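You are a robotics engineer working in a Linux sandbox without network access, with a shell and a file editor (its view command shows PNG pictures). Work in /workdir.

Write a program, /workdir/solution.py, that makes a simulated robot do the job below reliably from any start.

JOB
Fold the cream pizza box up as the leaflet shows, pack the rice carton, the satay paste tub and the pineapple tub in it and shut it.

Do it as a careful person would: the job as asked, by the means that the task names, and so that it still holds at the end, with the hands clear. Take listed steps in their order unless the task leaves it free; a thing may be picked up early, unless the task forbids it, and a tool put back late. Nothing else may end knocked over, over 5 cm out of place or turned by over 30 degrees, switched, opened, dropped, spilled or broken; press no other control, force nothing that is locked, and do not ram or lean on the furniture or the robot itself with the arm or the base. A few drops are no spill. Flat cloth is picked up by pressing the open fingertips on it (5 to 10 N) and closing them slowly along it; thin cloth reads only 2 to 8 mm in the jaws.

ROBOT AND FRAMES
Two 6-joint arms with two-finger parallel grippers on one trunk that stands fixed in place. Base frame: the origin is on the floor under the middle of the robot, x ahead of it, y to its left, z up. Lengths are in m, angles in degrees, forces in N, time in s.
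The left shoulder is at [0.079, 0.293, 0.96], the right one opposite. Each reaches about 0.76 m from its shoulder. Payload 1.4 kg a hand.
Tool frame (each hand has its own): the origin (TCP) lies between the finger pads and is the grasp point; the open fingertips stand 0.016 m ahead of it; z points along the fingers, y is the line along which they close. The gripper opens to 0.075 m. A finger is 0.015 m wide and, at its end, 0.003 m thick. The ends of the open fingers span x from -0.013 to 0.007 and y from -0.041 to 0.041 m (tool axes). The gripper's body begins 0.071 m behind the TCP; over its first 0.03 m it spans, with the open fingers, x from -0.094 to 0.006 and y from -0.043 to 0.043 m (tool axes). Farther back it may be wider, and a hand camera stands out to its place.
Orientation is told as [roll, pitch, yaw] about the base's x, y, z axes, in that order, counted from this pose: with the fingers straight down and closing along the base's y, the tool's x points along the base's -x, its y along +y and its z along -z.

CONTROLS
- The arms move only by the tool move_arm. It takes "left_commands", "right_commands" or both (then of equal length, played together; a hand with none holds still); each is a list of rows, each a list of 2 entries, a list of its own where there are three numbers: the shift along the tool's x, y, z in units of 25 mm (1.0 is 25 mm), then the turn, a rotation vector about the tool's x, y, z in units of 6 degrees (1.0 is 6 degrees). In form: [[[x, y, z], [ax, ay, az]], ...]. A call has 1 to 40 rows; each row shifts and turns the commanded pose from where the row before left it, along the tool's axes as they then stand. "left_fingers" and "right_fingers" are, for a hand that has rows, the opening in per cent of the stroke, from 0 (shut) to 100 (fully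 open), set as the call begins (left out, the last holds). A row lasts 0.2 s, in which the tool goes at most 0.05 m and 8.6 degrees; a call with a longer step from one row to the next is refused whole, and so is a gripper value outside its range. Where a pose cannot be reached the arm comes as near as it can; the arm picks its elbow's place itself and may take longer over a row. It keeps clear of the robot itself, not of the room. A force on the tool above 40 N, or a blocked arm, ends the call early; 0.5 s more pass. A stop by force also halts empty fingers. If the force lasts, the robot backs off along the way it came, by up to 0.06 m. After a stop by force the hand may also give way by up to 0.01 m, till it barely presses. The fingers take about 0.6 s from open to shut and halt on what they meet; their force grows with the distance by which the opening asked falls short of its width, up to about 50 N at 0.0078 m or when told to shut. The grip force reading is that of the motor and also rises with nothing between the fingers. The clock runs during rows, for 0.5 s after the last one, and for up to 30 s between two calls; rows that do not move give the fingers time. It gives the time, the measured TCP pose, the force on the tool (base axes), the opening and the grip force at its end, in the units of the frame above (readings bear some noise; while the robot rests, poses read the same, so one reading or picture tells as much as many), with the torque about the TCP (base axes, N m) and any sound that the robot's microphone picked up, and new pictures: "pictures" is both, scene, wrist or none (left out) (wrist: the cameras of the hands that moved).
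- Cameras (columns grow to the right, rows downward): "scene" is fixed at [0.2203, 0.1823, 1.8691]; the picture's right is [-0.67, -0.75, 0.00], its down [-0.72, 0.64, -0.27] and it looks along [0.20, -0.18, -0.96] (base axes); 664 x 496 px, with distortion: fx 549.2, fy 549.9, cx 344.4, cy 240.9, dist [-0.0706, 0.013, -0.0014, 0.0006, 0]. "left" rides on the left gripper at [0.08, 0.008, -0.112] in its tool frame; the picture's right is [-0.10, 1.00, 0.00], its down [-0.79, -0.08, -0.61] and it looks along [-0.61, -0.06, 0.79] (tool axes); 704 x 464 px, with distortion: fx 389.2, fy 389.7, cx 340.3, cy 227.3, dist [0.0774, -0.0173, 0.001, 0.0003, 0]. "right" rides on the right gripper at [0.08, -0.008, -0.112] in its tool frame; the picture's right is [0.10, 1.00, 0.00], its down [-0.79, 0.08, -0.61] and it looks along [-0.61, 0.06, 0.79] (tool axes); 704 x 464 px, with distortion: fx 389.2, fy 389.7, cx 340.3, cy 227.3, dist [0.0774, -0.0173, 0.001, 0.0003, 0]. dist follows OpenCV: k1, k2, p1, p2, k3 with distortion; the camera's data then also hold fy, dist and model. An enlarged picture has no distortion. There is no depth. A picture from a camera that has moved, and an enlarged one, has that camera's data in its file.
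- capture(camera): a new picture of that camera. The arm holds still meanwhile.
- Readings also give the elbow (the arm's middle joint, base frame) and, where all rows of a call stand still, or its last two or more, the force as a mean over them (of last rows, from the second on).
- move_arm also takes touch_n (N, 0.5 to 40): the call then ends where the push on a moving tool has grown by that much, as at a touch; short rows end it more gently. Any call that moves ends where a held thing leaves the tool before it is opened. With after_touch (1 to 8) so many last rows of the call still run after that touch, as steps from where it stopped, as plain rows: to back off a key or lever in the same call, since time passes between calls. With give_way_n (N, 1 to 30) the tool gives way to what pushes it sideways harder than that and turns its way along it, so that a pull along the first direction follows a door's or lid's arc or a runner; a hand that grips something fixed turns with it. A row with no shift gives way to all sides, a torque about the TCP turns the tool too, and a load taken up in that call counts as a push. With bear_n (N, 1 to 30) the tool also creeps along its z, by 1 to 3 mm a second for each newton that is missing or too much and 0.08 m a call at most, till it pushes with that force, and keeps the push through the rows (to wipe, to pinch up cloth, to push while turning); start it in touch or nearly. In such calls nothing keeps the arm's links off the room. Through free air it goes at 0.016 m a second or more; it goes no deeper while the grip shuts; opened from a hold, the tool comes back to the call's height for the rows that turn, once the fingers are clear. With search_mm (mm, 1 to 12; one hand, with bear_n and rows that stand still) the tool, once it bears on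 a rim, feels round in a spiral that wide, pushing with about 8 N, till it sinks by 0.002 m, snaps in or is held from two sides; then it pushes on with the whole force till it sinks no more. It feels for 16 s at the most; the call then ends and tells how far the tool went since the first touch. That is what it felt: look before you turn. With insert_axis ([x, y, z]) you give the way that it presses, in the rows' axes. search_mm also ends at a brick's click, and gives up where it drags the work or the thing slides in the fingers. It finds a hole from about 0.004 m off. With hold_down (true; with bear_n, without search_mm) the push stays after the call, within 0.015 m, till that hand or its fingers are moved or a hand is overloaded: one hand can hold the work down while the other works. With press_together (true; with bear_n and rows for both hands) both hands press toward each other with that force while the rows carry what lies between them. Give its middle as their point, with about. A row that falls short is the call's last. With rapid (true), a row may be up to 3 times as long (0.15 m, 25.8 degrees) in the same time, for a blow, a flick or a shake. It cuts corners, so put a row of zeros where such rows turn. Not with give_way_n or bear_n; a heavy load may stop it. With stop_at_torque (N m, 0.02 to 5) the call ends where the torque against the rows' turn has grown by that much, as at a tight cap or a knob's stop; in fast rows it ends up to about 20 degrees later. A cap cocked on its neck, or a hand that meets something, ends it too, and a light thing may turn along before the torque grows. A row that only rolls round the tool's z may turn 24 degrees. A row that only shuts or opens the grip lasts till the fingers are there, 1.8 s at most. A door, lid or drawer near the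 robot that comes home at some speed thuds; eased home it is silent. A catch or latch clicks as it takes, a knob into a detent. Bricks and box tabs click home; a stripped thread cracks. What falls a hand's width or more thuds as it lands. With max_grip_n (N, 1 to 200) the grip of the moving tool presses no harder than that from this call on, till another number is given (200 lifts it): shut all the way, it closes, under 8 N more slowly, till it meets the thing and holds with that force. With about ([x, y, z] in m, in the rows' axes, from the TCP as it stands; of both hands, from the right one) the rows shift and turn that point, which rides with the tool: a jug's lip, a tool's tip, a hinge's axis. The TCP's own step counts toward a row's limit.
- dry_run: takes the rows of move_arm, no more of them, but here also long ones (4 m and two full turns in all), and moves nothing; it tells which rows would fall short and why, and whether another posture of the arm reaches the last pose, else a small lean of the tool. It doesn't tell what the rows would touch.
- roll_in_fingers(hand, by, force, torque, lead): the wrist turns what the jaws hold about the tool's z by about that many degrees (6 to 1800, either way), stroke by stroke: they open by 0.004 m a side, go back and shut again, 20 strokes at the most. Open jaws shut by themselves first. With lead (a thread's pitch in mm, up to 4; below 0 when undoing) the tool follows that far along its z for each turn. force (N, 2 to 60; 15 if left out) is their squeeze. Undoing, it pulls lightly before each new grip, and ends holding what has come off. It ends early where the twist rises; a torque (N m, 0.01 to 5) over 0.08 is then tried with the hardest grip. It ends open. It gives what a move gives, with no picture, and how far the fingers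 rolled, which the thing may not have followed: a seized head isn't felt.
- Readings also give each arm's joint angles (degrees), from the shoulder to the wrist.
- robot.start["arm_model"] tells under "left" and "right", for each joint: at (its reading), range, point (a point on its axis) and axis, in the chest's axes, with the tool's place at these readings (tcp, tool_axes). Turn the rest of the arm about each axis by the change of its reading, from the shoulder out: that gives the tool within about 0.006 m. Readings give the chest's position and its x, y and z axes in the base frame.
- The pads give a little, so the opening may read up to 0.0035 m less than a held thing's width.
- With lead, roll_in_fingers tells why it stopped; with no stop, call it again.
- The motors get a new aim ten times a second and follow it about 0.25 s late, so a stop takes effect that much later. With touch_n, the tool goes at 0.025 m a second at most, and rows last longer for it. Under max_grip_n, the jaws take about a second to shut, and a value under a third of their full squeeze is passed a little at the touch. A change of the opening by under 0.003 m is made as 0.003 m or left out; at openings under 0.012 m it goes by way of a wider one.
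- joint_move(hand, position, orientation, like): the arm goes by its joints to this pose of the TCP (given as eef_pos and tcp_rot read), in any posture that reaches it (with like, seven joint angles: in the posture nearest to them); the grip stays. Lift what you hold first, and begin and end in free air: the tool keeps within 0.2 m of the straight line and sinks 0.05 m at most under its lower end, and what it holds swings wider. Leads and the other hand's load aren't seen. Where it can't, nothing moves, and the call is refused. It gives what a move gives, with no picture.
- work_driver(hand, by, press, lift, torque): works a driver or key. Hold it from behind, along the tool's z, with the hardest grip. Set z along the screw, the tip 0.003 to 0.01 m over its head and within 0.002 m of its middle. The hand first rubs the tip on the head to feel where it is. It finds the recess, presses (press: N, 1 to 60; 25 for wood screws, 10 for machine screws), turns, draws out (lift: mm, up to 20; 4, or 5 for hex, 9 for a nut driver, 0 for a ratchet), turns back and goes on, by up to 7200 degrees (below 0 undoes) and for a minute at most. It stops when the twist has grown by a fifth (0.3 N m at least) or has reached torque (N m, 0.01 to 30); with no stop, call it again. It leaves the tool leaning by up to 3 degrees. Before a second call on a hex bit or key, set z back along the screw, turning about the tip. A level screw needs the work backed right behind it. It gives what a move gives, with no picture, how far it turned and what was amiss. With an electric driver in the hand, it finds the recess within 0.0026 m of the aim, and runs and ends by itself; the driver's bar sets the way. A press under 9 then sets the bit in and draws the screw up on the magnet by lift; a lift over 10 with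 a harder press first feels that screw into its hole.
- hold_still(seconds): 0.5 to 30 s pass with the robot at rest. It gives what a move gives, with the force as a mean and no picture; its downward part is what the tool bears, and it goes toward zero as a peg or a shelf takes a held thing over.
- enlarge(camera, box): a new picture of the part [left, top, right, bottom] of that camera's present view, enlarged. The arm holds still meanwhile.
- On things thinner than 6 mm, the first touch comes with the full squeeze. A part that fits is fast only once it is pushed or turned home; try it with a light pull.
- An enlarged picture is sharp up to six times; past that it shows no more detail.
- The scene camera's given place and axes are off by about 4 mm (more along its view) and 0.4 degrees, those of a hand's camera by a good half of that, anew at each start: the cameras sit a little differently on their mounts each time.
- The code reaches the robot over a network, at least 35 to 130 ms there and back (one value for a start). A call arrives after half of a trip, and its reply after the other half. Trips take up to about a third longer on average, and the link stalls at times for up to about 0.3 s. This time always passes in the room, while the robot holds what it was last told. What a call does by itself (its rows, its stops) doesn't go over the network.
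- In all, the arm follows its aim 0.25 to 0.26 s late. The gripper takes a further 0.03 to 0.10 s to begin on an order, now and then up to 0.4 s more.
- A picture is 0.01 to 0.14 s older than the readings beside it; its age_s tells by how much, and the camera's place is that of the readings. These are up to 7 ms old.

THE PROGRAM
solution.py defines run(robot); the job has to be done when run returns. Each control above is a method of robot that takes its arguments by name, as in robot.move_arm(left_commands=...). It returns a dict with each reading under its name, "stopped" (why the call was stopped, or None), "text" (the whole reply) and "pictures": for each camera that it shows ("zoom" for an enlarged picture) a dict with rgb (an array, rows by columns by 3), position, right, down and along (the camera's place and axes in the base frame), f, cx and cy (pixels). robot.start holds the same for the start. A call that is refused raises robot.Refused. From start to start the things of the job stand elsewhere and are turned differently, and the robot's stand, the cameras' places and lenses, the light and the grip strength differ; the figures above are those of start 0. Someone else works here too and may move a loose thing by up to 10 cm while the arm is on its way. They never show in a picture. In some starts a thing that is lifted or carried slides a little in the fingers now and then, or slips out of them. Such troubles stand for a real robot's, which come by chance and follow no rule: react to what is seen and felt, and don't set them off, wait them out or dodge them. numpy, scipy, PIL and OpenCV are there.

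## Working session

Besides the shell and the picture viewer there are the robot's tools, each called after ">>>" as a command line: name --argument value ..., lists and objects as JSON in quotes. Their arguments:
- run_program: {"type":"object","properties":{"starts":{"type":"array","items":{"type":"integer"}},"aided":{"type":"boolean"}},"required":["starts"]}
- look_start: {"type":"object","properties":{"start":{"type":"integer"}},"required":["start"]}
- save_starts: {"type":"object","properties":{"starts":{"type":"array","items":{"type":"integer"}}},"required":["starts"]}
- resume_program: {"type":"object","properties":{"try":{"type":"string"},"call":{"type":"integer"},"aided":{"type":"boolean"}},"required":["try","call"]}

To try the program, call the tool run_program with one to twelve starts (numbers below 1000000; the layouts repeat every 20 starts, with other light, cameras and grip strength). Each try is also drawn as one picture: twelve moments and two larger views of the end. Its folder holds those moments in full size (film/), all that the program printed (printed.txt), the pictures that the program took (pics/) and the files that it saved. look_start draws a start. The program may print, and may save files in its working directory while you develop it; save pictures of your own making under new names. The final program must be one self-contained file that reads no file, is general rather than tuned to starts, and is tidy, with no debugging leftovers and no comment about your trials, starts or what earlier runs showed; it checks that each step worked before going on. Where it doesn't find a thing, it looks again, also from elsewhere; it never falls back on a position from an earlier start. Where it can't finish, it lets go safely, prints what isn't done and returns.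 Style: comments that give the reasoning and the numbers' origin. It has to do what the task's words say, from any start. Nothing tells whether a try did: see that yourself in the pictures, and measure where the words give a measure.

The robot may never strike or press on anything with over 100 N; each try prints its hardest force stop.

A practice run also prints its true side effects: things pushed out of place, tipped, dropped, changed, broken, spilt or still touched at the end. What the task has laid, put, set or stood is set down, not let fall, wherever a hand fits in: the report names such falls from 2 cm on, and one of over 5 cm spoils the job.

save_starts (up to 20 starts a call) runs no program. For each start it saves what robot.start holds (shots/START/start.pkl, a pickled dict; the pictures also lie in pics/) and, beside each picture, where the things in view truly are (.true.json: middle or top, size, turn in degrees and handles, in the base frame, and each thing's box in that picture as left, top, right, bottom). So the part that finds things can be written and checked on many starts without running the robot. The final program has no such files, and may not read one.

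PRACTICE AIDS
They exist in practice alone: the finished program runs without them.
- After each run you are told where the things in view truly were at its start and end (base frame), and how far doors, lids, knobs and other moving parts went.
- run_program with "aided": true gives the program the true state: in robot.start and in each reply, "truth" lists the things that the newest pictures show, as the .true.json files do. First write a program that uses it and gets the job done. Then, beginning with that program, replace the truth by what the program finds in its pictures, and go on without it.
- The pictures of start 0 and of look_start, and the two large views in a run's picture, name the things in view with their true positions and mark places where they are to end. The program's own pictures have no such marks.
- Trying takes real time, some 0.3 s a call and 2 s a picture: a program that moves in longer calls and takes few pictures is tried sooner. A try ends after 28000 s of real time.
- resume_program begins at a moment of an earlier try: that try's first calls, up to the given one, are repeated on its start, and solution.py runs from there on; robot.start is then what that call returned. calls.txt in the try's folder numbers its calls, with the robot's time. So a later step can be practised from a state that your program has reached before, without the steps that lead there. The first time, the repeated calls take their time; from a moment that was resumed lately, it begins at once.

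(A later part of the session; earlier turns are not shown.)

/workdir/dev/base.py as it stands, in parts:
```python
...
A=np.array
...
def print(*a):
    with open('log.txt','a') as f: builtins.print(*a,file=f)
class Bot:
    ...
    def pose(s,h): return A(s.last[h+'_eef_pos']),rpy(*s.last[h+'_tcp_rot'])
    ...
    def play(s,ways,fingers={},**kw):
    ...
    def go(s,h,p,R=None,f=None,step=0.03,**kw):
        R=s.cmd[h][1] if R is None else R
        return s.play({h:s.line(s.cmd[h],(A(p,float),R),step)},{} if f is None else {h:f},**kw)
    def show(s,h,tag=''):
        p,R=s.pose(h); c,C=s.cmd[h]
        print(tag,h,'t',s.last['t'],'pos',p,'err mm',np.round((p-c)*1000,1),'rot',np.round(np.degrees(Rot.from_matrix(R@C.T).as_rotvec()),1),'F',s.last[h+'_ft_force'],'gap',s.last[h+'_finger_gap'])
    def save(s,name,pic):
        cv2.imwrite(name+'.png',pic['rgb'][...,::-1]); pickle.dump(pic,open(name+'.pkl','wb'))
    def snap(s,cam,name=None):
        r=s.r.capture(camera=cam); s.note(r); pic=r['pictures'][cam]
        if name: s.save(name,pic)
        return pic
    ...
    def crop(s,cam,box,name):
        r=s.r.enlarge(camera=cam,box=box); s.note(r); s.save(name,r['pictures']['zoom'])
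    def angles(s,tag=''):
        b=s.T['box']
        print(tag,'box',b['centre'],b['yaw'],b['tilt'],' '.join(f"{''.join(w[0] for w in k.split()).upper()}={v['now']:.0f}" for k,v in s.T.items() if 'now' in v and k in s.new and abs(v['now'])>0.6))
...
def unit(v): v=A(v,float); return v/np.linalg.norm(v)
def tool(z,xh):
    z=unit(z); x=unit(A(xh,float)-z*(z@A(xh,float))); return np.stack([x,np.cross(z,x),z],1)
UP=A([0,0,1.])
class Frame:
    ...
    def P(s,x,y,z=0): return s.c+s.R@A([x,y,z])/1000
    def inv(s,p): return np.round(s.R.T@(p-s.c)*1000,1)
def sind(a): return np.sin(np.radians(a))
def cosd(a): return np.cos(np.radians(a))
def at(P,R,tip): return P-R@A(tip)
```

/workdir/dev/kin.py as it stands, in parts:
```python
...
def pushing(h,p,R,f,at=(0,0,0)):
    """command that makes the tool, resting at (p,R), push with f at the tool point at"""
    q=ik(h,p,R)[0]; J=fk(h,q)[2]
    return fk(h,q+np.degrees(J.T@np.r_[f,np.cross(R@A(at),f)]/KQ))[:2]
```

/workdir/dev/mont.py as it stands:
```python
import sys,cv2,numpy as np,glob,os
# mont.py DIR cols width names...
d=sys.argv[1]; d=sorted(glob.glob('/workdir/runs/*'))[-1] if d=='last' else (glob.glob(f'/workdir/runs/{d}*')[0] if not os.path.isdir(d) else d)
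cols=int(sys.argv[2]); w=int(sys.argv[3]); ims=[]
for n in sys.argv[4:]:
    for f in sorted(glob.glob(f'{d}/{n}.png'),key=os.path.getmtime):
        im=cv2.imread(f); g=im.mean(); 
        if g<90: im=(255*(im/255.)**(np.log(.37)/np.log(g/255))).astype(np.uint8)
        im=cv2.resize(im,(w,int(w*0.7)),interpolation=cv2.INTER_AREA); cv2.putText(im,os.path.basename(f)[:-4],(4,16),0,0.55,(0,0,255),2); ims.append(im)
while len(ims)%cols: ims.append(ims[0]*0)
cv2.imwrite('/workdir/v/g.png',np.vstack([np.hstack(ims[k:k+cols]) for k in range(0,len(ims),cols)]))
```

```bash
cd /workdir; cat runs/008*/log.txt;  python3 dev/mont.py last 4 480 'r*_*'
```

```text
 left t 3.8 pos [0.4835 0.1099 0.7583] err mm [-0.5 -1.6  2.6] rot [-0.  -0.   0.4] F [-1.8, -0.8, 1.4] gap 0.0
 left t 7.0 pos [0.4752 0.1121 0.7523] err mm [ 82.5 -46.9  67.4] rot [-11.9 -16.8  -2.1] F [0.9, 0.1, 19.7] gap 0.0
--- try 8 5 4
 right t 14.7 pos [ 0.383  -0.0106  0.758 ] err mm [-30.5   0.6   8.6] rot [-0.7  5.8 -0.3] F [-7.4, -1.0, 5.9] gap 0.0749
 box [0.483, 0.033, 0.741] 5.0 0 
tip -141.5 1.3
 right t 17.3 pos [ 0.4139 -0.0033  0.7874] err mm [-3.3 -0.4 -4.6] rot [-0.   0.8 -0.1] F [-0.6, -0.3, -0.4] gap 0.0749
 box [0.483, 0.033, 0.741] 5.0 0 
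   tip [-105.4  -28.1   22.8]
released box [0.483, 0.033, 0.741] 5.0 0 
--- try 0 5 4
 right t 23.8 pos [ 0.4008 -0.0075  0.7578] err mm [-17.1   0.9  13.6] rot [-1.   2.8 -0.2] F [-7.7, -2.1, 4.9] gap 0.0749
 box [0.483, 0.033, 0.741] 5.0 0 LS=1
tip -123.8 4.0
 right t 27.1 pos [ 0.4314 -0.0067  0.7875] err mm [-10.2  -5.3  -3.1] rot [-0.7  2.5 -0.2] F [-2.4, -1.2, -1.5] gap 0.0749
 box [0.485, 0.032, 0.741] 6.0 0 LBE=1 RBE=2
   tip [-91.3 -34.7  29.2]
released box [0.485, 0.032, 0.741] 6.0 0 LBE=1 RBE=1
--- try 15 5 4
 right t 33.9 pos [ 0.379  -0.0125  0.7605] err mm [-31.1   1.5   7.6] rot [-0.4  6.1  0.4] F [-5.3, 0.4, 5.3] gap 0.0749
 box [0.485, 0.032, 0.741] 6.0 0 LBE=1 RBE=1
tip -145.3 -0.0
 right t 37.6 pos [ 0.4143 -0.0083  0.8041] err mm [ 0.6 -0.   2.2] rot [ 0.3 -0.6 -0.3] F [-1.3, -2.0, 0.4] gap 0.0749
 box [0.485, 0.032, 0.741] 6.0 0 LBE=1 RBE=1
   tip [-104.9  -31.8   36.9]
released box [0.485, 0.032, 0.741] 6.0 0 LBE=1 RBE=1
--- try 5 7 4
 right t 44.2 pos [ 0.3887 -0.013   0.7567] err mm [-28.5  -1.4   9.2] rot [-0.7  5.8 -0.5] F [-6.3, -3.3, 5.6] gap 0.0749
 box [0.485, 0.032, 0.741] 6.0 0 LBE=1 RBE=1
tip -138.5 1.9
 right t 48.1 pos [ 0.425  -0.0087  0.794 ] err mm [-9.5 -4.3  0.9] rot [-1.4  1.9  0.5] F [-5.8, -5.1, 1.9] gap 0.0746
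 box [0.486, 0.032, 0.741] 6.0 0 LBE=1 RBE=1
   tip [-98.7 -34.4  32.7]
released box [0.486, 0.032, 0.741] 6.0 0 LBE=1 RBE=1
 box [0.486, 0.032, 0.741] 6.0 0 LBE=1 RBE=1
 box [0.486, 0.032, 0.741] 6.0 0 LBE=1 RBE=1
```

View /workdir/v/g.png

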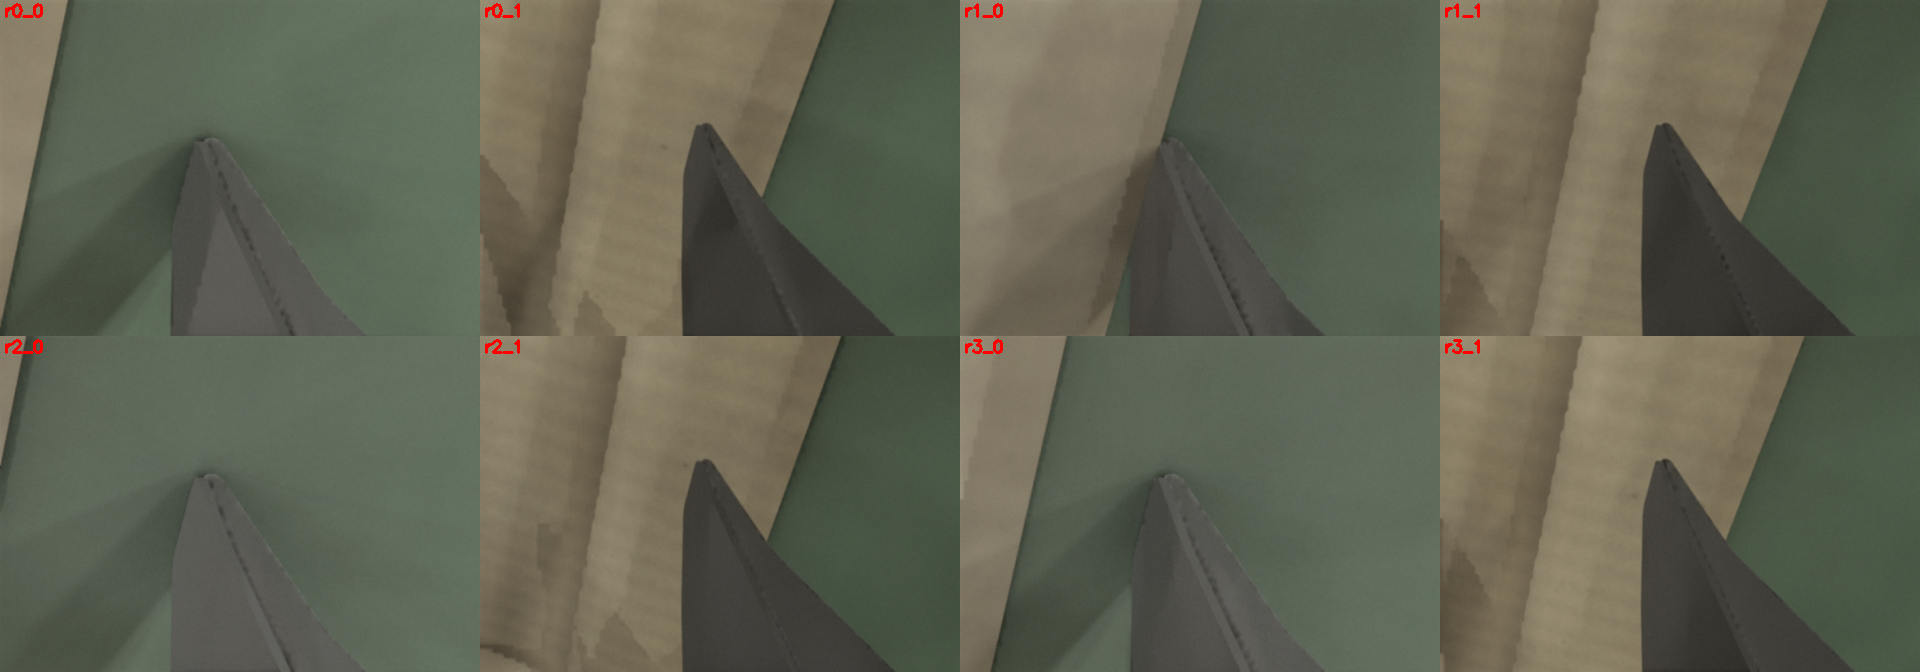

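```bash
cd /workdir; cat > dev/e3.py <<'E'
def run(robot):
    b=Bot(robot); F=Frame(b.T['box']['centre'],b.T['box']['yaw'])
    tipL=[0,0,.016]
    RL=tool(unit([0.3,-0.7,-1]),[-0.5,1,0])
    b.go('left',at(F.P(10,75,60),RL,tipL),RL,0)
    b.go('left',at(F.P(10,75,3),RL,tipL)); b.show('left')
    p,R=b.pose('left')
    b.go('left',*pushing('left',p,R,A([0,0,-22]),tipL),step=0.01); b.show('left')
    Y=-40
    for n,(t,push,down,top) in enumerate([(10,5,2,30),(20,5,2,45),(10,7,2,45),(30,5,2,45)]):
        print('--- try',t,push,down)
        RR=tool(F.ex*sind(t)-UP*cosd(t),-F.ey); tip=[0,.0375,.016]
        b.go('right',at(F.P(-132,Y,60),RR,tip),RR,100)
        b.go('right',at(F.P(-130,Y,-7),RR,tip)); b.show('right')
        p,R=b.pose('right'); x0,_,z0=F.inv(p+R@A(tip)); print('tip',x0,z0)
        def cmd(x,z,fx,fz): return pushing('right',at(F.P(x,Y,z),RR,tip),RR,F.ex*fx+UP*fz,tip)
        b.play({'right':[cmd(x,z0-2,0,0) for x in np.arange(-126,-100,4)]}); b.show('right')
        b.crop('right',[380,140,520,232],f'r{n}_0');b.angles()
        p,R=b.pose('right'); x0,_,z0=F.inv(p+R@A(tip)); print('tip',x0,z0)
        b.play({'right':[cmd(x0,z0,push,-down*k) for k in (1,1)]}); b.show('right')
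        b.crop('right',[380,140,520,232],f'r{n}_1');b.angles()
        p,R=b.pose('right'); x0,_,z0=F.inv(p+R@A(tip)); print('tip',x0,z0)
        b.play({'right':[cmd(x0+45-45*cosd(a),z0+45*sind(a),push*cosd(a)+1.5*sind(a),-push*sind(a)+1.5*cosd(a)) for a in np.arange(0,top+1,5)]}); b.show('right')
        b.crop('right',[330,120,570,278],f'r{n}_2');b.angles()
        p,R=b.pose('right'); print('   tip',F.inv(p+R@A(tip)))
        b.go('right',at(F.P(-150,Y,80),RR,tip),RR,pictures='wrist'); b.angles('released')
        F=Frame(b.T['box']['centre'],b.T['box']['yaw'])
        if b.T['left side']['now']>8: break
    for k in range(2):
        robot.hold_still(seconds=5); b.snap('right'); b.angles()
E
cat dev/base.py dev/kin.py dev/e3.py > solution.py
```

```text
(no output)
```

>>> run_program --starts '[11]' --aided true

```text
start 11: the program ran to its end; ended at 59 s after 43 calls; force stops 0; side effects: kit box is still touched; picture: runs/009_start11/film.png
truly, at the start (base frame, m): cream pizza box middle [0.484, 0.032, 0.742], turned 5.0 degrees; rice carton middle [0.291, -0.282, 0.764], turned 95.0 degrees; cream pizza box inside top [0.483, 0.034, 0.743], turned 5.0 degrees; satay paste tub middle [0.464, -0.268, 0.765], turned 95.0 degrees; pineapple tub middle [0.379, -0.275, 0.765], turned 95.0 degrees; cream pizza box left side middle [0.38, 0.023, 0.742], turned to -0.0 degrees (shut 90.0, open 0.0); rice kit board middle [0.379, -0.275, 0.744], turned 95.0 degrees; cream pizza box left back ear middle [0.37, 0.131, 0.742], turned to -0.0 degrees (shut 90.0, open 0.0); cream pizza box left front ear middle [0.39, -0.088, 0.742], turned to 0.0 degrees (shut 90.0, open 0.0); cream pizza box back wall middle [0.474, 0.141, 0.742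], turned to -0.0 degrees (shut 90.0, open 0.0); cream pizza box left lid wing middle [0.37, 0.239, 0.741], turned to 0.0 degrees (shut 90.0, open 0.0); cream pizza box front wall middle [0.493, -0.077, 0.742], turned to -0.0 degrees (shut 90.0, open 0.0); cream pizza box wall top middle [0.496, -0.102, 0.742], turned to 0.0 degrees (shut 90.0, open 0.0); cream pizza box inner wall middle [0.498, -0.128, 0.742], turned to 0.0 degrees (shut 90.0, open 0.0); cream pizza box lid middle [0.465, 0.245, 0.741], turned to 0.0 degrees (shut 90.0, open 0.0); cream pizza box right side middle [0.587, 0.042, 0.742], turned to -0.0 degrees (shut 90.0, open 0.0)
truly, at the end (base frame, m): cream pizza box middle [0.495, 0.034, 0.741], turned 10.0 degrees; rice carton middle [0.291, -0.282, 0.764], turned 95.0 degrees; cream pizza box inside top [0.494, 0.035, 0.743], turned 10.0 degrees; satay paste tub middle [0.464, -0.268, 0.765], turned 95.0 degrees; pineapple tub middle [0.379, -0.275, 0.765], turned 95.0 degrees; cream pizza box back wall middle [0.475, 0.141, 0.741], turned to 0.2 degrees (shut 90.0, open 0.0); cream pizza box right back ear middle [0.578, 0.159, 0.742], turned to 1.2 degrees (shut 90.0, open 0.0); cream pizza box left back ear middle [0.373, 0.122, 0.742], turned to 0.9 degrees (shut 90.0, open 0.0); cream pizza box left side middle [0.392, 0.015, 0.742], turned to 1.0 degrees (shut 90.0, open 0.0); cream pizza box lid middle [0.457, 0.244, 0.742], turned to -0.2 degrees (shut 90.0, open 0.0); cream pizza box right side middle [0.597, 0.052, 0.742], turned to 0.1 degrees (shut 90.0, open 0.0); cream pizza box left front ear middle [0.412, -0.095, 0.742], turned to -0.0 degrees (shut 90.0, open 0.0); cream pizza box right lid wing middle [0.549, 0.263,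 0.742], turned to 0.0 degrees (shut 90.0, open 0.0); cream pizza box left lid wing middle [0.364, 0.23, 0.742], turned to -0.0 degrees (shut 90.0, open 0.0); cream pizza box front wall middle [0.514, -0.074, 0.742], turned to 0.0 degrees (shut 90.0, open 0.0); cream pizza box wall top middle [0.518, -0.099, 0.742], turned to -0.1 degrees (shut 90.0, open 0.0)
truly, parts that move: cream pizza box left side turns from 90 (shut) to 0 (open) degrees: -0 at the start, -0 to 5.6 on the way, 1 at the end; cream pizza box left back ear turns from 90 (shut) to 0 (open) degrees: -0 at the start, -0 to 5.7 on the way, 0.9 at the end; cream pizza box left front ear turns from 90 (shut) to 0 (open) degrees: 0 at the start, -0.2 to 0 on the way, -0 at the end; cream pizza box back wall turns from 90 (shut) to 0 (open) degrees: -0 at the start, -0 to 6.5 on the way, 0.2 at the end; cream pizza box left lid wing turns from 90 (shut) to 0 (open) degrees: 0 at the start, 0 to 0 on the way, -0 at the end; cream pizza box front wall turns from 90 (shut) to 0 (open) degrees: -0 at the start, -0 to 0.1 on the way, 0 at the end; cream pizza box wall top turns from 90 (shut) to 0 (open) degrees: 0 at the start, -0.1 to 0 on the way, -0.1 at the end; cream pizza box inner wall turns from 90 (shut) to 0 (open) degrees: 0 at the start, 0 to 0 on the way, -0 at the end
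```

```bash
cd /workdir; cat runs/009*/log.txt;  python3 dev/mont.py last 6 320 'r*_*'
```

```text
 left t 3.8 pos [0.4836 0.1153 0.7589] err mm [-0.  -1.2  3.2] rot [0.2 0.  0.3] F [-0.5, -1.0, 1.3] gap 0.0
 left t 7.0 pos [0.4761 0.118  0.7533] err mm [ 82.7 -45.1  67. ] rot [-11.7 -16.9  -1.9] F [0.7, 0.1, 19.8] gap 0.0
--- try 10 5 2
 right t 11.6 pos [ 0.3919 -0.015   0.7619] err mm [-0.1  1.2  6.6] rot [ 0.2 -0.1 -0.5] F [0.9, 1.6, 6.0] gap 0.0749
tip -130.0 -0.4
 right t 13.6 pos [ 0.3987 -0.0138  0.7603] err mm [-21.2  -0.    0.4] rot [-0.8  3.8 -0.2] F [-4.3, -0.4, 0.7] gap 0.0749
 box [0.483, 0.033, 0.741] 5.0 0 
tip -124.6 0.4
 right t 14.8 pos [ 0.3981 -0.014   0.762 ] err mm [-30.3  -7.3  -8.7] rot [-2.1  6.9  0.3] F [-3.6, 1.0, 1.5] gap 0.0749
 box [0.483, 0.033, 0.741] 5.0 0 
tip -123.8 -0.2
 right t 16.9 pos [ 0.4002 -0.0139  0.7757] err mm [-36.2  -7.7 -19. ] rot [-2.5  7.7  0.4] F [-4.6, -1.9, -2.8] gap 0.0749
 box [0.484, 0.033, 0.748] 6.0 5 LS=5 LBE=4 BW=5 RBE=4
   tip [-121.9  -38.4   13.8]
released box [0.485, 0.033, 0.742] 6.0 0 LS=1 LBE=1 RBE=1
--- try 20 5 2
 right t 20.5 pos [ 0.3887 -0.015   0.765 ] err mm [-0.8  2.3  4.1] rot [ 0.5  0.2 -0.1] F [-1.5, -2.0, 2.0] gap 0.0749
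tip -130.6 -2.8
 right t 22.4 pos [ 0.3968 -0.0144  0.7634] err mm [-20.5  -0.1   0.3] rot [-0.8  3.6  0.4] F [-6.1, -2.5, 4.0] gap 0.0749
 box [0.485, 0.033, 0.741] 6.0 0 LBE=1 RBE=1
tip -124.2 -2.5
 right t 23.6 pos [ 0.3961 -0.0144  0.7654] err mm [-25.7  -6.4 -10.7] rot [-1.9  5.8  0.8] F [-3.6, 1.0, 2.1] gap 0.0749
 box [0.485, 0.033, 0.741] 6.0 0 LS=1 LBE=1 RBE=1
tip -123.1 -2.5
 right t 26.5 pos [ 0.3998 -0.0152  0.782 ] err mm [-32.6  -6.5 -22.2] rot [-2.   7.1  0.8] F [-4.9, -1.4, -1.6] gap 0.0749
 box [0.486, 0.033, 0.751] 6.0 6 LS=6 LBE=6 BW=6 RBE=6
   tip [-120.5  -38.9   15.2]
released box [0.487, 0.032, 0.741] 7.0 0 RBE=1
--- try 10 7 2
 right t 30.2 pos [ 0.3992 -0.0198  0.7613] err mm [ 2.5 -0.4  6. ] rot [-0.2 -0.6 -0.4] F [-1.5, -1.4, 5.1] gap 0.0749
tip -127.4 -1.3
 right t 32.2 pos [ 0.403  -0.0188  0.76  ] err mm [-21.5  -2.8   1. ] rot [-1.3  3.9 -0.4] F [-4.7, -1.2, 1.8] gap 0.0749
 box [0.487, 0.032, 0.741] 7.0 0 RBE=1
tip -125.2 0.2
 right t 33.5 pos [ 0.4034 -0.0186  0.7618] err mm [-42.7 -14.3 -16.2] rot [-4.1  9.5  0.3] F [-4.7, -1.7, -0.5] gap 0.0749
 box [0.487, 0.033, 0.742] 7.0 0 RBE=1
tip -123.2 -0.6
 right t 36.4 pos [ 0.4366 -0.0118  0.7881] err mm [-15.2  -5.1 -10.5] rot [-1.5  3.7  0.4] F [-4.1, -4.5, -0.5] gap 0.0749
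 box [0.493, 0.034, 0.741] 10.0 0 RBE=1
   tip [-87.8 -37.   23.5]
released box [0.493, 0.034, 0.741] 10.0 0 RBE=1
--- try 30 5 2
 right t 40.1 pos [ 0.3966 -0.0218  0.7675] err mm [0.6 1.9 1.9] rot [ 0.2 -0.2 -0.3] F [0.4, 0.9, -0.3] gap 0.0749
tip -129.0 -5.2
 right t 42.1 pos [ 0.4045 -0.0201  0.7656] err mm [-19.1  -1.2   0.2] rot [-1.6  3.1  0.7] F [-6.4, -0.4, 4.8] gap 0.0749
 box [0.493, 0.034, 0.741] 10.0 0 RBE=1
tip -122.9 -5.5
 right t 43.2 pos [ 0.4034 -0.0206  0.767 ] err mm [-21.4  -7.5 -13.3] rot [-2.8  5.   1. ] F [-3.8, 0.8, 1.0] gap 0.0749
 box [0.494, 0.034, 0.741] 10.0 0 RBE=1
tip -122.2 -5.6
 right t 46.0 pos [ 0.4293 -0.0126  0.8018] err mm [-5.6  0.6 -5.9] rot [-0.   1.6  0.5] F [-0.6, -0.3, 0.0] gap 0.0749
 box [0.495, 0.034, 0.741] 10.0 0 LS=1 LBE=1 RBE=1
   tip [-93.7 -33.6  28.1]
released box [0.495, 0.034, 0.741] 10.0 0 LS=1 LBE=1 RBE=1
 box [0.495, 0.034, 0.741] 10.0 0 LS=1 LBE=1 RBE=1
 box [0.495, 0.034, 0.741] 10.0 0 LS=1 LBE=1 RBE=1
```

View /workdir/v/g.png

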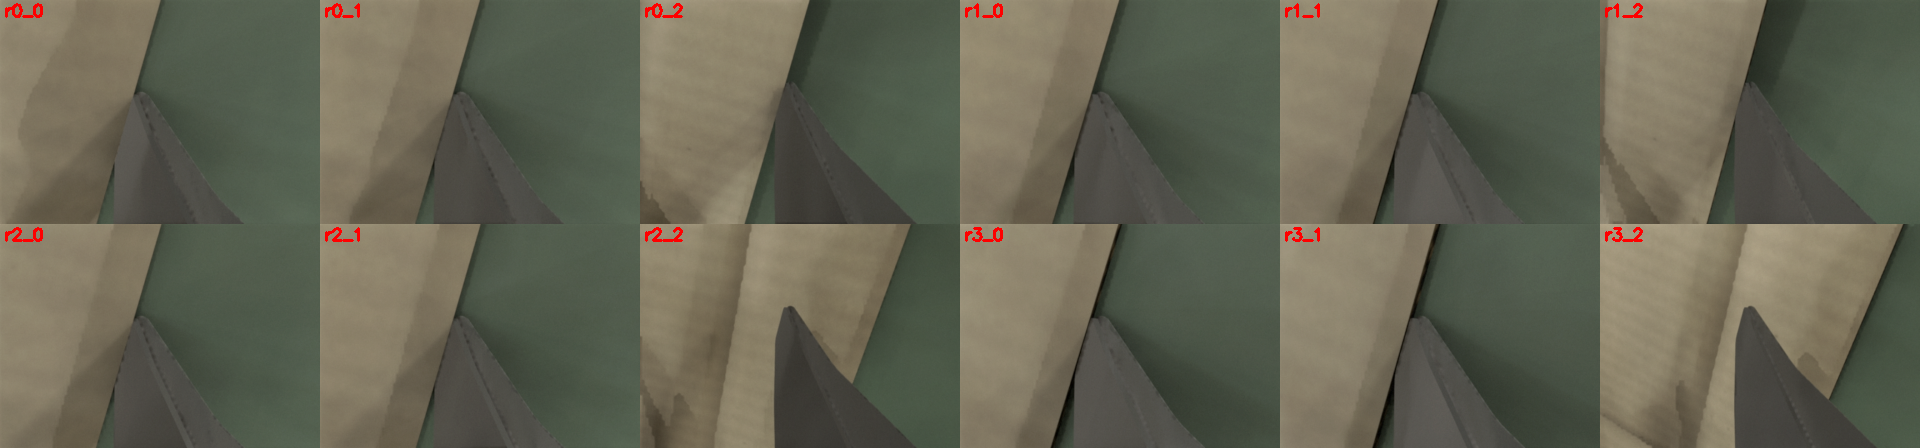

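```bash
cd /workdir; cat > dev/e4.py <<'E'
def run(robot):
    b=Bot(robot); F=Frame(b.T['box']['centre'],b.T['box']['yaw']); h='left'
    Y=0; XI=60
    def Rt(phi): return tool(F.ex*sind(phi)-UP*cosd(phi),F.ey)
    def cmd(phi,z,N,gap=.075,x=XI):
        tip=[0,-gap/2,.016]; R=Rt(phi); return pushing(h,at(F.P(x,Y,z),R,tip),R,-UP*N,tip)
    b.go(h,*cmd(0,80,0),100); b.snap(h,'r0')
    b.go(h,*cmd(-2,10,0),100); b.snap(h,'r1'); b.show(h)
    b.go(h,*cmd(-2,3,2),100,step=.003); b.show(h)
    b.go(h,*cmd(-2,3,10),100,step=.005); b.show(h); b.snap(h,'r2')
    b.play({h:[cmd(-2,3,10,.068)]*6},{h:0},max_grip_n=7); b.show(h); b.snap(h,'r3'); b.angles()
    print(b.last['text'])
    g=b.last[h+'_finger_gap']
    for k,(a0,a1) in enumerate([(0,10),(10,20),(20,30),(30,40)]):
        b.play({h:[cmd(a,3,12,b.last[h+'_finger_gap']) for a in np.arange(a0,a1+1,2.5)]},pictures='wrist'); b.show(h,str(a1)); b.angles(); b.save(f'r{4+k}',b.last['pictures'][h])
    b.play({h:[b.cmd[h]]*4},{h:100},pictures='wrist'); b.angles('opened'); b.save('r8',b.last['pictures'][h])
    b.go(h,*cmd(20,80,0),pictures='wrist'); b.angles('released'); b.save('r9',b.last['pictures'][h])
    for k in range(2):
        robot.hold_still(seconds=8); b.snap(h); b.angles()
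E
cat dev/base.py dev/kin.py dev/e4.py > solution.py
```

```text
(no output)
```

>>> run_program --starts '[16]' --aided true

```text
start 16: the program ran to its end; ended at 39 s after 19 calls; force stops 0; side effects: none; picture: runs/010_start16/film.png
truly, at the start (base frame, m): cream pizza box middle [0.326, 0.243, 0.742], turned 6.0 degrees; rice carton middle [0.275, -0.032, 0.764], turned 20.0 degrees; cream pizza box inside top [0.326, 0.245, 0.743], turned 6.0 degrees; satay paste tub middle [0.334, -0.195, 0.765], turned 20.0 degrees; pineapple tub middle [0.305, -0.115, 0.765], turned 20.0 degrees; cream pizza box front wall middle [0.338, 0.135, 0.742], turned to -0.0 degrees (shut 90.0, open 0.0); cream pizza box left side middle [0.223, 0.233, 0.742], turned to -0.0 degrees (shut 90.0, open 0.0); cream pizza box right side middle [0.43, 0.254, 0.742], turned to -0.0 degrees (shut 90.0, open 0.0); cream pizza box wall top middle [0.34, 0.109, 0.742], turned to 0.0 degrees (shut 90.0, open 0.0); cream pizza box back wall middle [0.315, 0.352, 0.742], turned to -0.0 degrees (shut 90.0, open 0.0); cream pizza box left front ear middle [0.234, 0.122, 0.742], turned to -0.0 degrees (shut 90.0, open 0.0); cream pizza box right front ear middle [0.441, 0.143, 0.742], turned to -0.0 degrees (shut 90.0, open 0.0); cream pizza box inner wall middle [0.343, 0.084, 0.742], turned to 0.0 degrees (shut 90.0, open 0.0); cream pizza box left back ear middle [0.212, 0.341, 0.742], turned to -0.0 degrees (shut 90.0, open 0.0); cream pizza box right back ear middle [0.419, 0.362, 0.742], turned to -0.0 degrees (shut 90.0, open 0.0); rice kit board middle [0.305, -0.115, 0.744], turned 20.0 degrees
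truly, at the end (base frame, m): cream pizza box middle [0.306, 0.246, 0.741], turned 4.0 degrees; rice carton middle [0.275, -0.032, 0.764], turned 20.0 degrees; cream pizza box inside top [0.305, 0.248, 0.743], turned 4.0 degrees; satay paste tub middle [0.334, -0.195, 0.765], turned 20.0 degrees; pineapple tub middle [0.305, -0.115, 0.765], turned 20.0 degrees; cream pizza box right side middle [0.41, 0.253, 0.742], turned to 0.2 degrees (shut 90.0, open 0.0); cream pizza box right back ear middle [0.402, 0.362, 0.742], turned to 0.1 degrees (shut 90.0, open 0.0); cream pizza box right front ear middle [0.417, 0.142, 0.742], turned to 0.2 degrees (shut 90.0, open 0.0); cream pizza box back wall middle [0.298, 0.355, 0.742], turned to 0.0 degrees (shut 90.0, open 0.0); cream pizza box front wall middle [0.313, 0.137, 0.742], turned to 0.1 degrees (shut 90.0, open 0.0); cream pizza box wall top middle [0.314, 0.111, 0.742], turned to 0.0 degrees (shut 90.0, open 0.0); cream pizza box inner wall middle [0.316, 0.086, 0.742], turned to 0.0 degrees (shut 90.0, open 0.0); cream pizza box left side middle [0.202, 0.24, 0.742], turned to 0.1 degrees (shut 90.0, open 0.0); cream pizza box right lid wing middle [0.386, 0.468, 0.742], turned to 0.0 degrees (shut 90.0, open 0.0); pizza box leaflet middle [0.653, 0.203, 0.873], turned -92.0 degrees; cream pizza box left back ear middle [0.195, 0.348, 0.742], turned to 0.3 degrees (shut 90.0, open 0.0)
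truly, parts that move: cream pizza box front wall turns from 90 (shut) to 0 (open) degrees: -0 at the start, -0 to 0.1 on the way, 0.1 at the end; cream pizza box left side turns from 90 (shut) to 0 (open) degrees: -0 at the start, -0 to 0.1 on the way, 0.1 at the end; cream pizza box right side turns from 90 (shut) to 0 (open) degrees: -0 at the start, -0 to 0.2 on the way, 0.2 at the end; cream pizza box wall top turns from 90 (shut) to 0 (open) degrees: 0 at the start, 0 to 0 on the way, 0 at the end; cream pizza box back wall turns from 90 (shut) to 0 (open) degrees: -0 at the start, -0 to 0.1 on the way, 0 at the end; cream pizza box left front ear turns from 90 (shut) to 0 (open) degrees: -0 at the start, -0 to -0 on the way, 0 at the end; cream pizza box right front ear turns from 90 (shut) to 0 (open) degrees: -0 at the start, -0 to 0.2 on the way, 0.2 at the end; cream pizza box inner wall turns from 90 (shut) to 0 (open) degrees: 0 at the start, 0 to 0 on the way, 0 at the end
```

```bash
cd /workdir; cat runs/010*/log.txt | grep -v '^right\|^chest';  python3 dev/mont.py last 5 380 'r?'
```

```text
 left t 4.6 pos [0.4245 0.2534 0.7665] err mm [1.  0.2 1.8] rot [ 0.1 -0.3  0.2] F [-0.8, 0.6, 0.3] gap 0.0749
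 left t 6.2 pos [0.4248 0.253  0.758 ] err mm [1.6 0.6 4. ] rot [ 0.3 -0.4  0.2] F [-0.8, -0.5, 1.8] gap 0.0749
 left t 7.7 pos [0.425  0.2525 0.7569] err mm [ 3.5  3.3 17.6] rot [ 1.5 -0.6  0.3] F [-1.8, 0.5, 8.6] gap 0.0749
 left t 9.8 pos [0.4242 0.2513 0.7567] err mm [ 7.1  2.4 17.1] rot [ 1.2 -1.2  0.2] F [1.6, -0.5, 7.7] gap 0.0608
 box [0.328, 0.244, 0.741] 6.0 0 
t: 9.8
left_eef_pos: [0.4242, 0.2513, 0.7567]
left_tcp_rot: [-1.2, -0.4, -83.8]
left_ft_force: [1.6, -0.5, 7.7]
left_mean force: [1.3, -0.18, 9.31]
left_moment: [-0.01, 0.25, 0.04]
left_finger_gap: 0.0608
left_grip_force: 7.3
left_joint angles: [13.7, 40.7, 0.0, 103.4, 37.0, 89.2, -70.1]
left_elbow: [0.2468, 0.254, 1.1598]
left joints allow a turn about the tool's z of: [40.0, -200.0]
10 left t 12.1 pos [0.4145 0.2513 0.7628] err mm [23.   1.6 20.5] rot [ 0.9 -4.8  0.1] F [0.8, -1.1, 10.7] gap 0.0439
 box [0.331, 0.244, 0.741] 6.0 0 
20 left t 13.9 pos [0.4003 0.2476 0.7621] err mm [34.9 -3.9 21.5] rot [ 0.5 -7.5 -0.2] F [0.5, 0.7, 8.2] gap 0.014
 box [0.335, 0.244, 0.741] 7.0 0 
30 left t 15.6 pos [0.3877 0.2459 0.7587] err mm [50.1 -7.7 28.5] rot [ -0.4 -11.1   0.1] F [2.3, -0.3, 7.4] gap 0.0
 box [0.334, 0.244, 0.741] 7.0 0 
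40 left t 17.3 pos [0.3797 0.2455 0.7566] err mm [ 52.7 -10.1  37.2] rot [ -0.9 -13.3   0.9] F [1.7, -0.5, 10.6] gap 0.0
 box [0.332, 0.243, 0.741] 7.0 0 
opened box [0.332, 0.243, 0.741] 7.0 0 
released box [0.306, 0.246, 0.741] 4.0 0 
 box [0.306, 0.246, 0.741] 4.0 0 
 box [0.306, 0.246, 0.741] 4.0 0 
```

View /workdir/v/g.png

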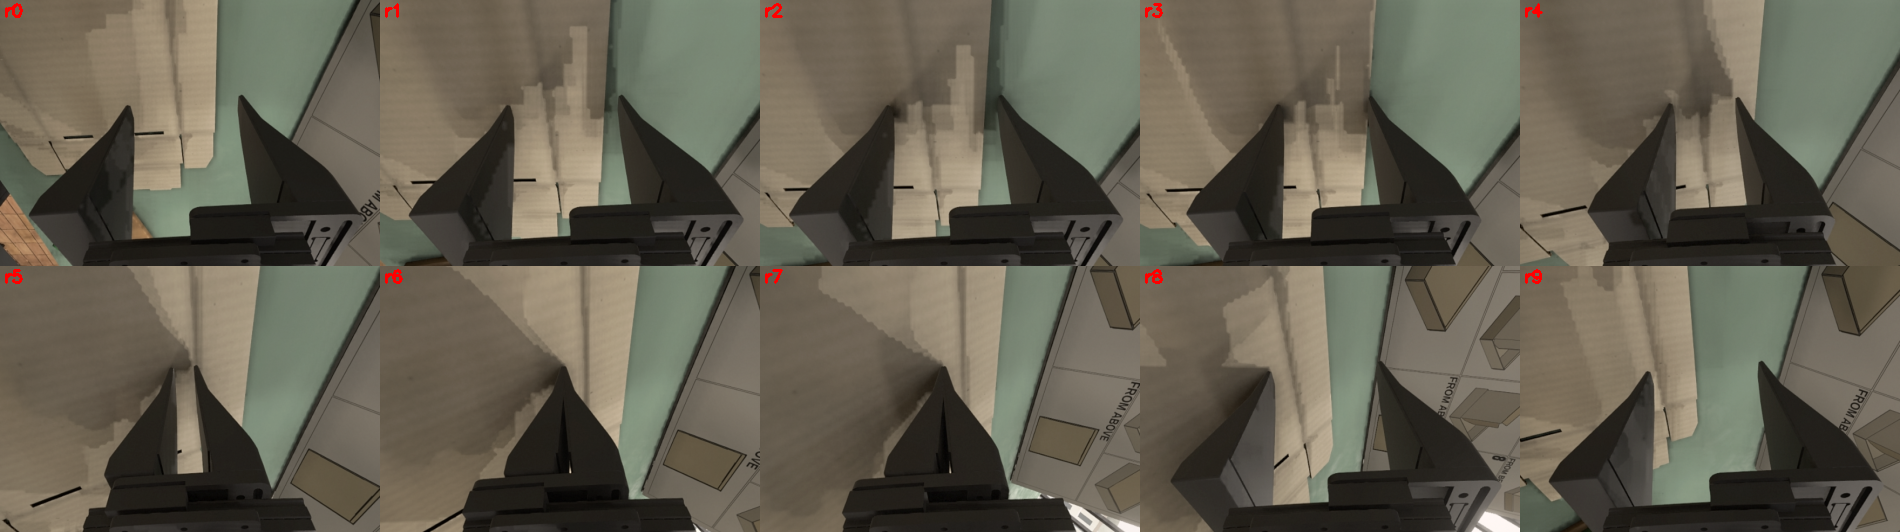

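```bash
cd /workdir; cat > dev/e3.py <<'E'
def run(robot):
    b=Bot(robot); F=Frame(b.T['box']['centre'],b.T['box']['yaw'])
    tipL=[0,0,.016]
    RL=tool(unit([0.15,-0.9,-1]),[-0.5,1,0])
    b.go('left',at(F.P(5,35,60),RL,tipL),RL,0)
    b.go('left',at(F.P(5,35,3),RL,tipL)); b.show('left')
    p,R=b.pose('left')
    b.go('left',*pushing('left',p,R,A([0,0,-18]),tipL),step=0.01); b.show('left')
    Y=-70
    for n,(t,push,down,top) in enumerate([(12,5,2,50),(12,6,2,60)]):
        print('--- try',t,push,down)
        RR=tool(F.ex*sind(t)-UP*cosd(t),-F.ey); tip=[0,.0375,.016]
        b.go('right',at(F.P(-132,Y,60),RR,tip),RR,100)
        b.go('right',at(F.P(-130,Y,-7),RR,tip)); b.show('right')
        p,R=b.pose('right'); x0,_,z0=F.inv(p+R@A(tip)); print('tip',x0,z0)
        def cmd(x,z,fx,fz): return pushing('right',at(F.P(x,Y,z),RR,tip),RR,F.ex*fx+UP*fz,tip)
        b.play({'right':[cmd(x,z0-2,0,0) for x in np.arange(-126,-100,4)]}); b.show('right')
        p,R=b.pose('right'); x0,_,z0=F.inv(p+R@A(tip)); print('tip',x0,z0)
        b.play({'right':[cmd(x0,z0,push,-down*k) for k in (1,1)]}); b.show('right')
        b.crop('right',[380,140,520,232],f'r{n}_1');b.angles()
        p,R=b.pose('right'); x0,_,z0=F.inv(p+R@A(tip)); print('tip',x0,z0)
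        for a0 in range(0,top,20):
          b.play({'right':[cmd(x0+45-45*cosd(a),z0+45*sind(a),push*cosd(a)+1.5*sind(a),-push*sind(a)+1.5*cosd(a)) for a in np.arange(a0,a0+21,5)]},pictures='wrist'); b.show('right')
          b.save(f'r{n}_{a0}',b.last['pictures']['right']);b.angles()
          p,R=b.pose('right'); print('   tip',F.inv(p+R@A(tip)))
        b.go('right',at(F.P(-150,Y,60),RR,tip),RR,pictures='wrist'); b.angles('released')
        F=Frame(b.T['box']['centre'],b.T['box']['yaw'])
        if b.T['left side']['now']>8: break
    else: return
    for k in range(2):
        robot.hold_still(seconds=5); b.snap('right'); b.angles()
    for x in (-100,-90,-80,-70,-60,-50):
        b.go('right',*cmd(-135,10,0,0)); b.go('right',*cmd(-115,12,0,0),step=.005);  b.go('right',*cmd(x,25,0,0),step=.005,pictures='wrist'); b.show('right'); b.angles(str(x)); b.save(f's{x}',b.last['pictures']['right'])
        b.go('right',*cmd(-135,25,0,0),pictures='wrist'); b.angles('released')
    for k in range(2):
        robot.hold_still(seconds=10); b.snap('right'); b.angles()
E
cat dev/base.py dev/kin.py dev/e3.py > solution.py
```

```text
(no output)
```

>>> run_program --starts '[11]' --aided true

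```text
start 11: the program ran to its end; ended at 32 s after 21 calls; force stops 0; side effects: kit box is still touched; picture: runs/011_start11/film.png
truly, at the start (base frame, m): cream pizza box middle [0.484, 0.032, 0.742], turned 5.0 degrees; rice carton middle [0.291, -0.282, 0.764], turned 95.0 degrees; cream pizza box inside top [0.483, 0.034, 0.743], turned 5.0 degrees; satay paste tub middle [0.464, -0.268, 0.765], turned 95.0 degrees; pineapple tub middle [0.379, -0.275, 0.765], turned 95.0 degrees; cream pizza box left side middle [0.38, 0.023, 0.742], turned to -0.0 degrees (shut 90.0, open 0.0); rice kit board middle [0.379, -0.275, 0.744], turned 95.0 degrees; cream pizza box left back ear middle [0.37, 0.131, 0.742], turned to -0.0 degrees (shut 90.0, open 0.0); cream pizza box left front ear middle [0.39, -0.088, 0.742], turned to 0.0 degrees (shut 90.0, open 0.0); cream pizza box back wall middle [0.474, 0.141, 0.742], turned to -0.0 degrees (shut 90.0, open 0.0); cream pizza box left lid wing middle [0.37, 0.239, 0.741], turned to 0.0 degrees (shut 90.0, open 0.0); cream pizza box front wall middle [0.493, -0.077, 0.742], turned to -0.0 degrees (shut 90.0, open 0.0); cream pizza box wall top middle [0.496, -0.102, 0.742], turned to 0.0 degrees (shut 90.0, open 0.0); cream pizza box inner wall middle [0.498, -0.128, 0.742], turned to 0.0 degrees (shut 90.0, open 0.0); cream pizza box lid middle [0.465, 0.245, 0.741], turned to 0.0 degrees (shut 90.0, open 0.0); cream pizza box right side middle [0.587, 0.042, 0.742], turned to -0.0 degrees (shut 90.0, open 0.0)
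truly, at the end (base frame, m): cream pizza box middle [0.487, 0.033, 0.741], turned 7.0 degrees; rice carton middle [0.291, -0.282, 0.764], turned 95.0 degrees; cream pizza box inside top [0.486, 0.035, 0.743], turned 7.0 degrees; satay paste tub middle [0.464, -0.268, 0.765], turned 95.0 degrees; pineapple tub middle [0.379, -0.275, 0.765], turned 95.0 degrees; cream pizza box back wall middle [0.474, 0.142, 0.741], turned to 0.1 degrees (shut 90.0, open 0.0); cream pizza box left side middle [0.383, 0.021, 0.742], turned to 0.8 degrees (shut 90.0, open 0.0); cream pizza box left front ear middle [0.396, -0.09, 0.742], turned to -0.0 degrees (shut 90.0, open 0.0); cream pizza box right side middle [0.59, 0.045, 0.741], turned to 0.1 degrees (shut 90.0, open 0.0); cream pizza box left back ear middle [0.371, 0.129, 0.742], turned to 0.1 degrees (shut 90.0, open 0.0); cream pizza box right back ear middle [0.577, 0.153, 0.742], turned to 0.1 degrees (shut 90.0, open 0.0); cream pizza box front wall middle [0.499, -0.075, 0.742], turned to 0.1 degrees (shut 90.0, open 0.0); cream pizza box lid middle [0.462, 0.245, 0.742], turned to -0.1 degrees (shut 90.0, open 0.0); cream pizza box wall top middle [0.502, -0.101, 0.742], turned to 0.0 degrees (shut 90.0, open 0.0); cream pizza box inner wall middle [0.505, -0.126, 0.742], turned to 0.0 degrees (shut 90.0, open 0.0); cream pizza box left lid wing middle [0.368, 0.237, 0.742], turned to 0.0 degrees (shut 90.0, open 0.0)
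truly, parts that move: cream pizza box left side turns from 90 (shut) to 0 (open) degrees: -0 at the start, -0 to 0.8 on the way, 0.8 at the end; cream pizza box left back ear turns from 90 (shut) to 0 (open) degrees: -0 at the start, -0 to 0.1 on the way, 0.1 at the end; cream pizza box left front ear turns from 90 (shut) to 0 (open) degrees: 0 at the start, 0 to 0 on the way, -0 at the end; cream pizza box back wall turns from 90 (shut) to 0 (open) degrees: -0 at the start, -0 to 0.1 on the way, 0.1 at the end; cream pizza box left lid wing turns from 90 (shut) to 0 (open) degrees: 0 at the start, 0 to 0 on the way, 0 at the end; cream pizza box front wall turns from 90 (shut) to 0 (open) degrees: -0 at the start, -0 to 0.1 on the way, 0.1 at the end; cream pizza box wall top turns from 90 (shut) to 0 (open) degrees: 0 at the start, 0 to 0 on the way, 0 at the end; cream pizza box inner wall turns from 90 (shut) to 0 (open) degrees: 0 at the start, 0 to 0 on the way, 0 at the end
```

```bash
cd /workdir; cat runs/011*/log.txt;  python3 dev/mont.py last 5 380 'r*_*' 's-*'
```

```text
 left t 3.8 pos [0.4831 0.0769 0.7578] err mm [-1.1 -1.   3. ] rot [ 0.1 -0.2  0.4] F [-1.7, -0.8, 1.4] gap 0.0
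 left t 6.4 pos [0.4779 0.08   0.7524] err mm [ 52.4 -40.4  62.4] rot [-11.5 -10.4  -1.3] F [1.8, -0.8, 15.7] gap 0.0
--- try 12 5 2
 right t 10.9 pos [ 0.3938 -0.0449  0.7618] err mm [-0.   1.3  5.4] rot [ 0.2 -0.1 -0.2] F [-1.8, -0.9, 5.7] gap 0.0749
tip -129.9 -1.7
 right t 13.0 pos [ 0.4006 -0.0447  0.7602] err mm [-21.1  -1.    0.5] rot [-0.7  3.9 -0. ] F [-5.6, -1.9, 3.6] gap 0.0749
tip -124.7 -0.9
 right t 14.0 pos [ 0.3999 -0.0444  0.762 ] err mm [-30.1  -8.7 -10.1] rot [-2.2  7.3  0.2] F [-4.0, 0.2, 1.1] gap 0.0749
 box [0.483, 0.033, 0.741] 5.0 0 
tip -124.0 -1.2
 right t 15.7 pos [ 0.4145 -0.0421  0.7737] err mm [-22.3  -7.5 -18.7] rot [-1.9  4.7 -0.3] F [-0.4, 0.4, -1.0] gap 0.0749
 box [0.484, 0.033, 0.741] 5.0 0 
   tip [-107.7  -67.2    8.5]
 right t 17.3 pos [ 0.4368 -0.0359  0.7962] err mm [-2.5  0.2 -3. ] rot [ 0.   0.1 -0. ] F [-0.7, -0.6, -0.1] gap 0.0749
 box [0.484, 0.033, 0.741] 5.0 0 
   tip [-83.4 -62.6  29.1]
 right t 18.9 pos [ 0.4425 -0.0371  0.8034] err mm [-0.   1.   2.1] rot [ 0.1 -1.  -0.4] F [-1.2, -0.3, -1.3] gap 0.0749
 box [0.484, 0.033, 0.741] 5.0 0 
   tip [-78.4 -64.3  36.9]
released box [0.484, 0.033, 0.741] 5.0 0 
--- try 12 6 2
 right t 22.2 pos [ 0.395  -0.0428  0.7617] err mm [1.2 2.4 5.3] rot [-0.2 -0.4 -0.2] F [-1.6, -0.4, 7.4] gap 0.0749
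tip -128.5 -2.0
 right t 24.2 pos [ 0.4014 -0.0428  0.7605] err mm [-20.3  -0.1   1.1] rot [-0.6  3.8 -0. ] F [-5.2, 0.0, 2.5] gap 0.0749
tip -123.7 -0.7
 right t 25.5 pos [ 0.4013 -0.0425  0.7618] err mm [-36.3  -9.9 -14. ] rot [-2.9  8.4  0.4] F [-6.3, -1.7, 1.2] gap 0.0749
 box [0.485, 0.033, 0.741] 6.0 0 
tip -122.4 -1.6
 right t 27.2 pos [ 0.4363 -0.032   0.7913] err mm [-7.8 -0.1 -3.1] rot [-0.3  1.7  0. ] F [0.7, 0.1, -1.6] gap 0.0749
 box [0.487, 0.033, 0.741] 7.0 0 LS=1
   tip [-83.2 -59.4  23.7]
 right t 28.9 pos [ 0.4431 -0.034   0.7971] err mm [-1.9 -0.1 -2.4] rot [0.1 0.  0. ] F [0.5, 0.0, 0.0] gap 0.0749
 box [0.487, 0.033, 0.741] 7.0 0 LS=1
   tip [-76.6 -62.1  29.5]
 right t 30.5 pos [ 0.4469 -0.0359  0.8017] err mm [0.7 0.6 2. ] rot [ 0.1 -0.5 -0. ] F [-0.5, -0.3, 0.4] gap 0.0749
 box [0.487, 0.033, 0.741] 7.0 0 LS=1
   tip [-74.  -64.6  35.2]
released box [0.487, 0.033, 0.741] 7.0 0 LS=1
```

```bash
cd /workdir; cat > dev/e5.py <<'E'
def run(robot):
    b=Bot(robot); F=Frame(b.T['box']['centre'],b.T['box']['yaw'])
    tipL=[0,0,.016]
    def hold(F,N,z=3,f=A([0,0,0])):
        RL=tool(F.ex*0-F.ey*0.6-UP,F.ey)
        return pushing('left',at(F.P(0,45,z),RL,tipL),RL,-UP*N+f,tipL)
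    b.go('left',*hold(F,0,60),100); b.go('left',*hold(F,0,3)); b.go('left',*hold(F,8),step=.01); b.show('left'); b.snap('left','l0')
    G=Frame([0.385,0.09],0)
    b.play({'left':[hold(Frame(F.c+(G.c-F.c)*k,F.yaw*(1-k)),8,f=unit(G.c-F.c)*2.5) for k in np.linspace(0,1,25)]},pictures='both'); b.show('left'); b.angles(); b.save('l1',b.last['pictures']['left'])
    b.go('left',*hold(G,16),step=.01,pictures='both'); b.show('left'); b.angles()
    F=Frame(b.T['box']['centre'],b.T['box']['yaw'])
    Y=-55; t=40
    RR=tool(F.ex*sind(t)-UP*cosd(t),-F.ey); tip=[0,.0375,.016]
    def cmd(x,z,fx=0,fz=0): return pushing('right',at(F.P(x,Y,z),RR,tip),RR,F.ex*fx+UP*fz,tip)
    b.go('right',*cmd(-140,80),100);b.go('right',*cmd(-140,-18),100); b.go('right',*cmd(-116,-18),pictures='wrist'); b.show('right'); b.save('r0',b.last['pictures']['right'])
    for x,z in [(-116,-5),(-116,0),(-116,5),(-116,10),(-116,15),(-114,20),(-110,25),(-130,0),(-112,10),(-100,25),(-130,10),(-85,25),(-130,20),(-75,25),(-130,20),(-65,25),(-130,20),(-55,25),(-130,20),(-45,22),(-130,20)]:
        b.go('right',*cmd(x,z),step=.006,pictures='wrist'); b.show('right',f'{x} {z}'); b.angles(); b.save(f's{b.last["t"]}',b.last['pictures']['right'])
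    for k in range(2):
        robot.hold_still(seconds=10); b.snap('right'); b.angles()
E
cat dev/base.py dev/kin.py dev/e5.py > solution.py
```

```text
(no output)
```

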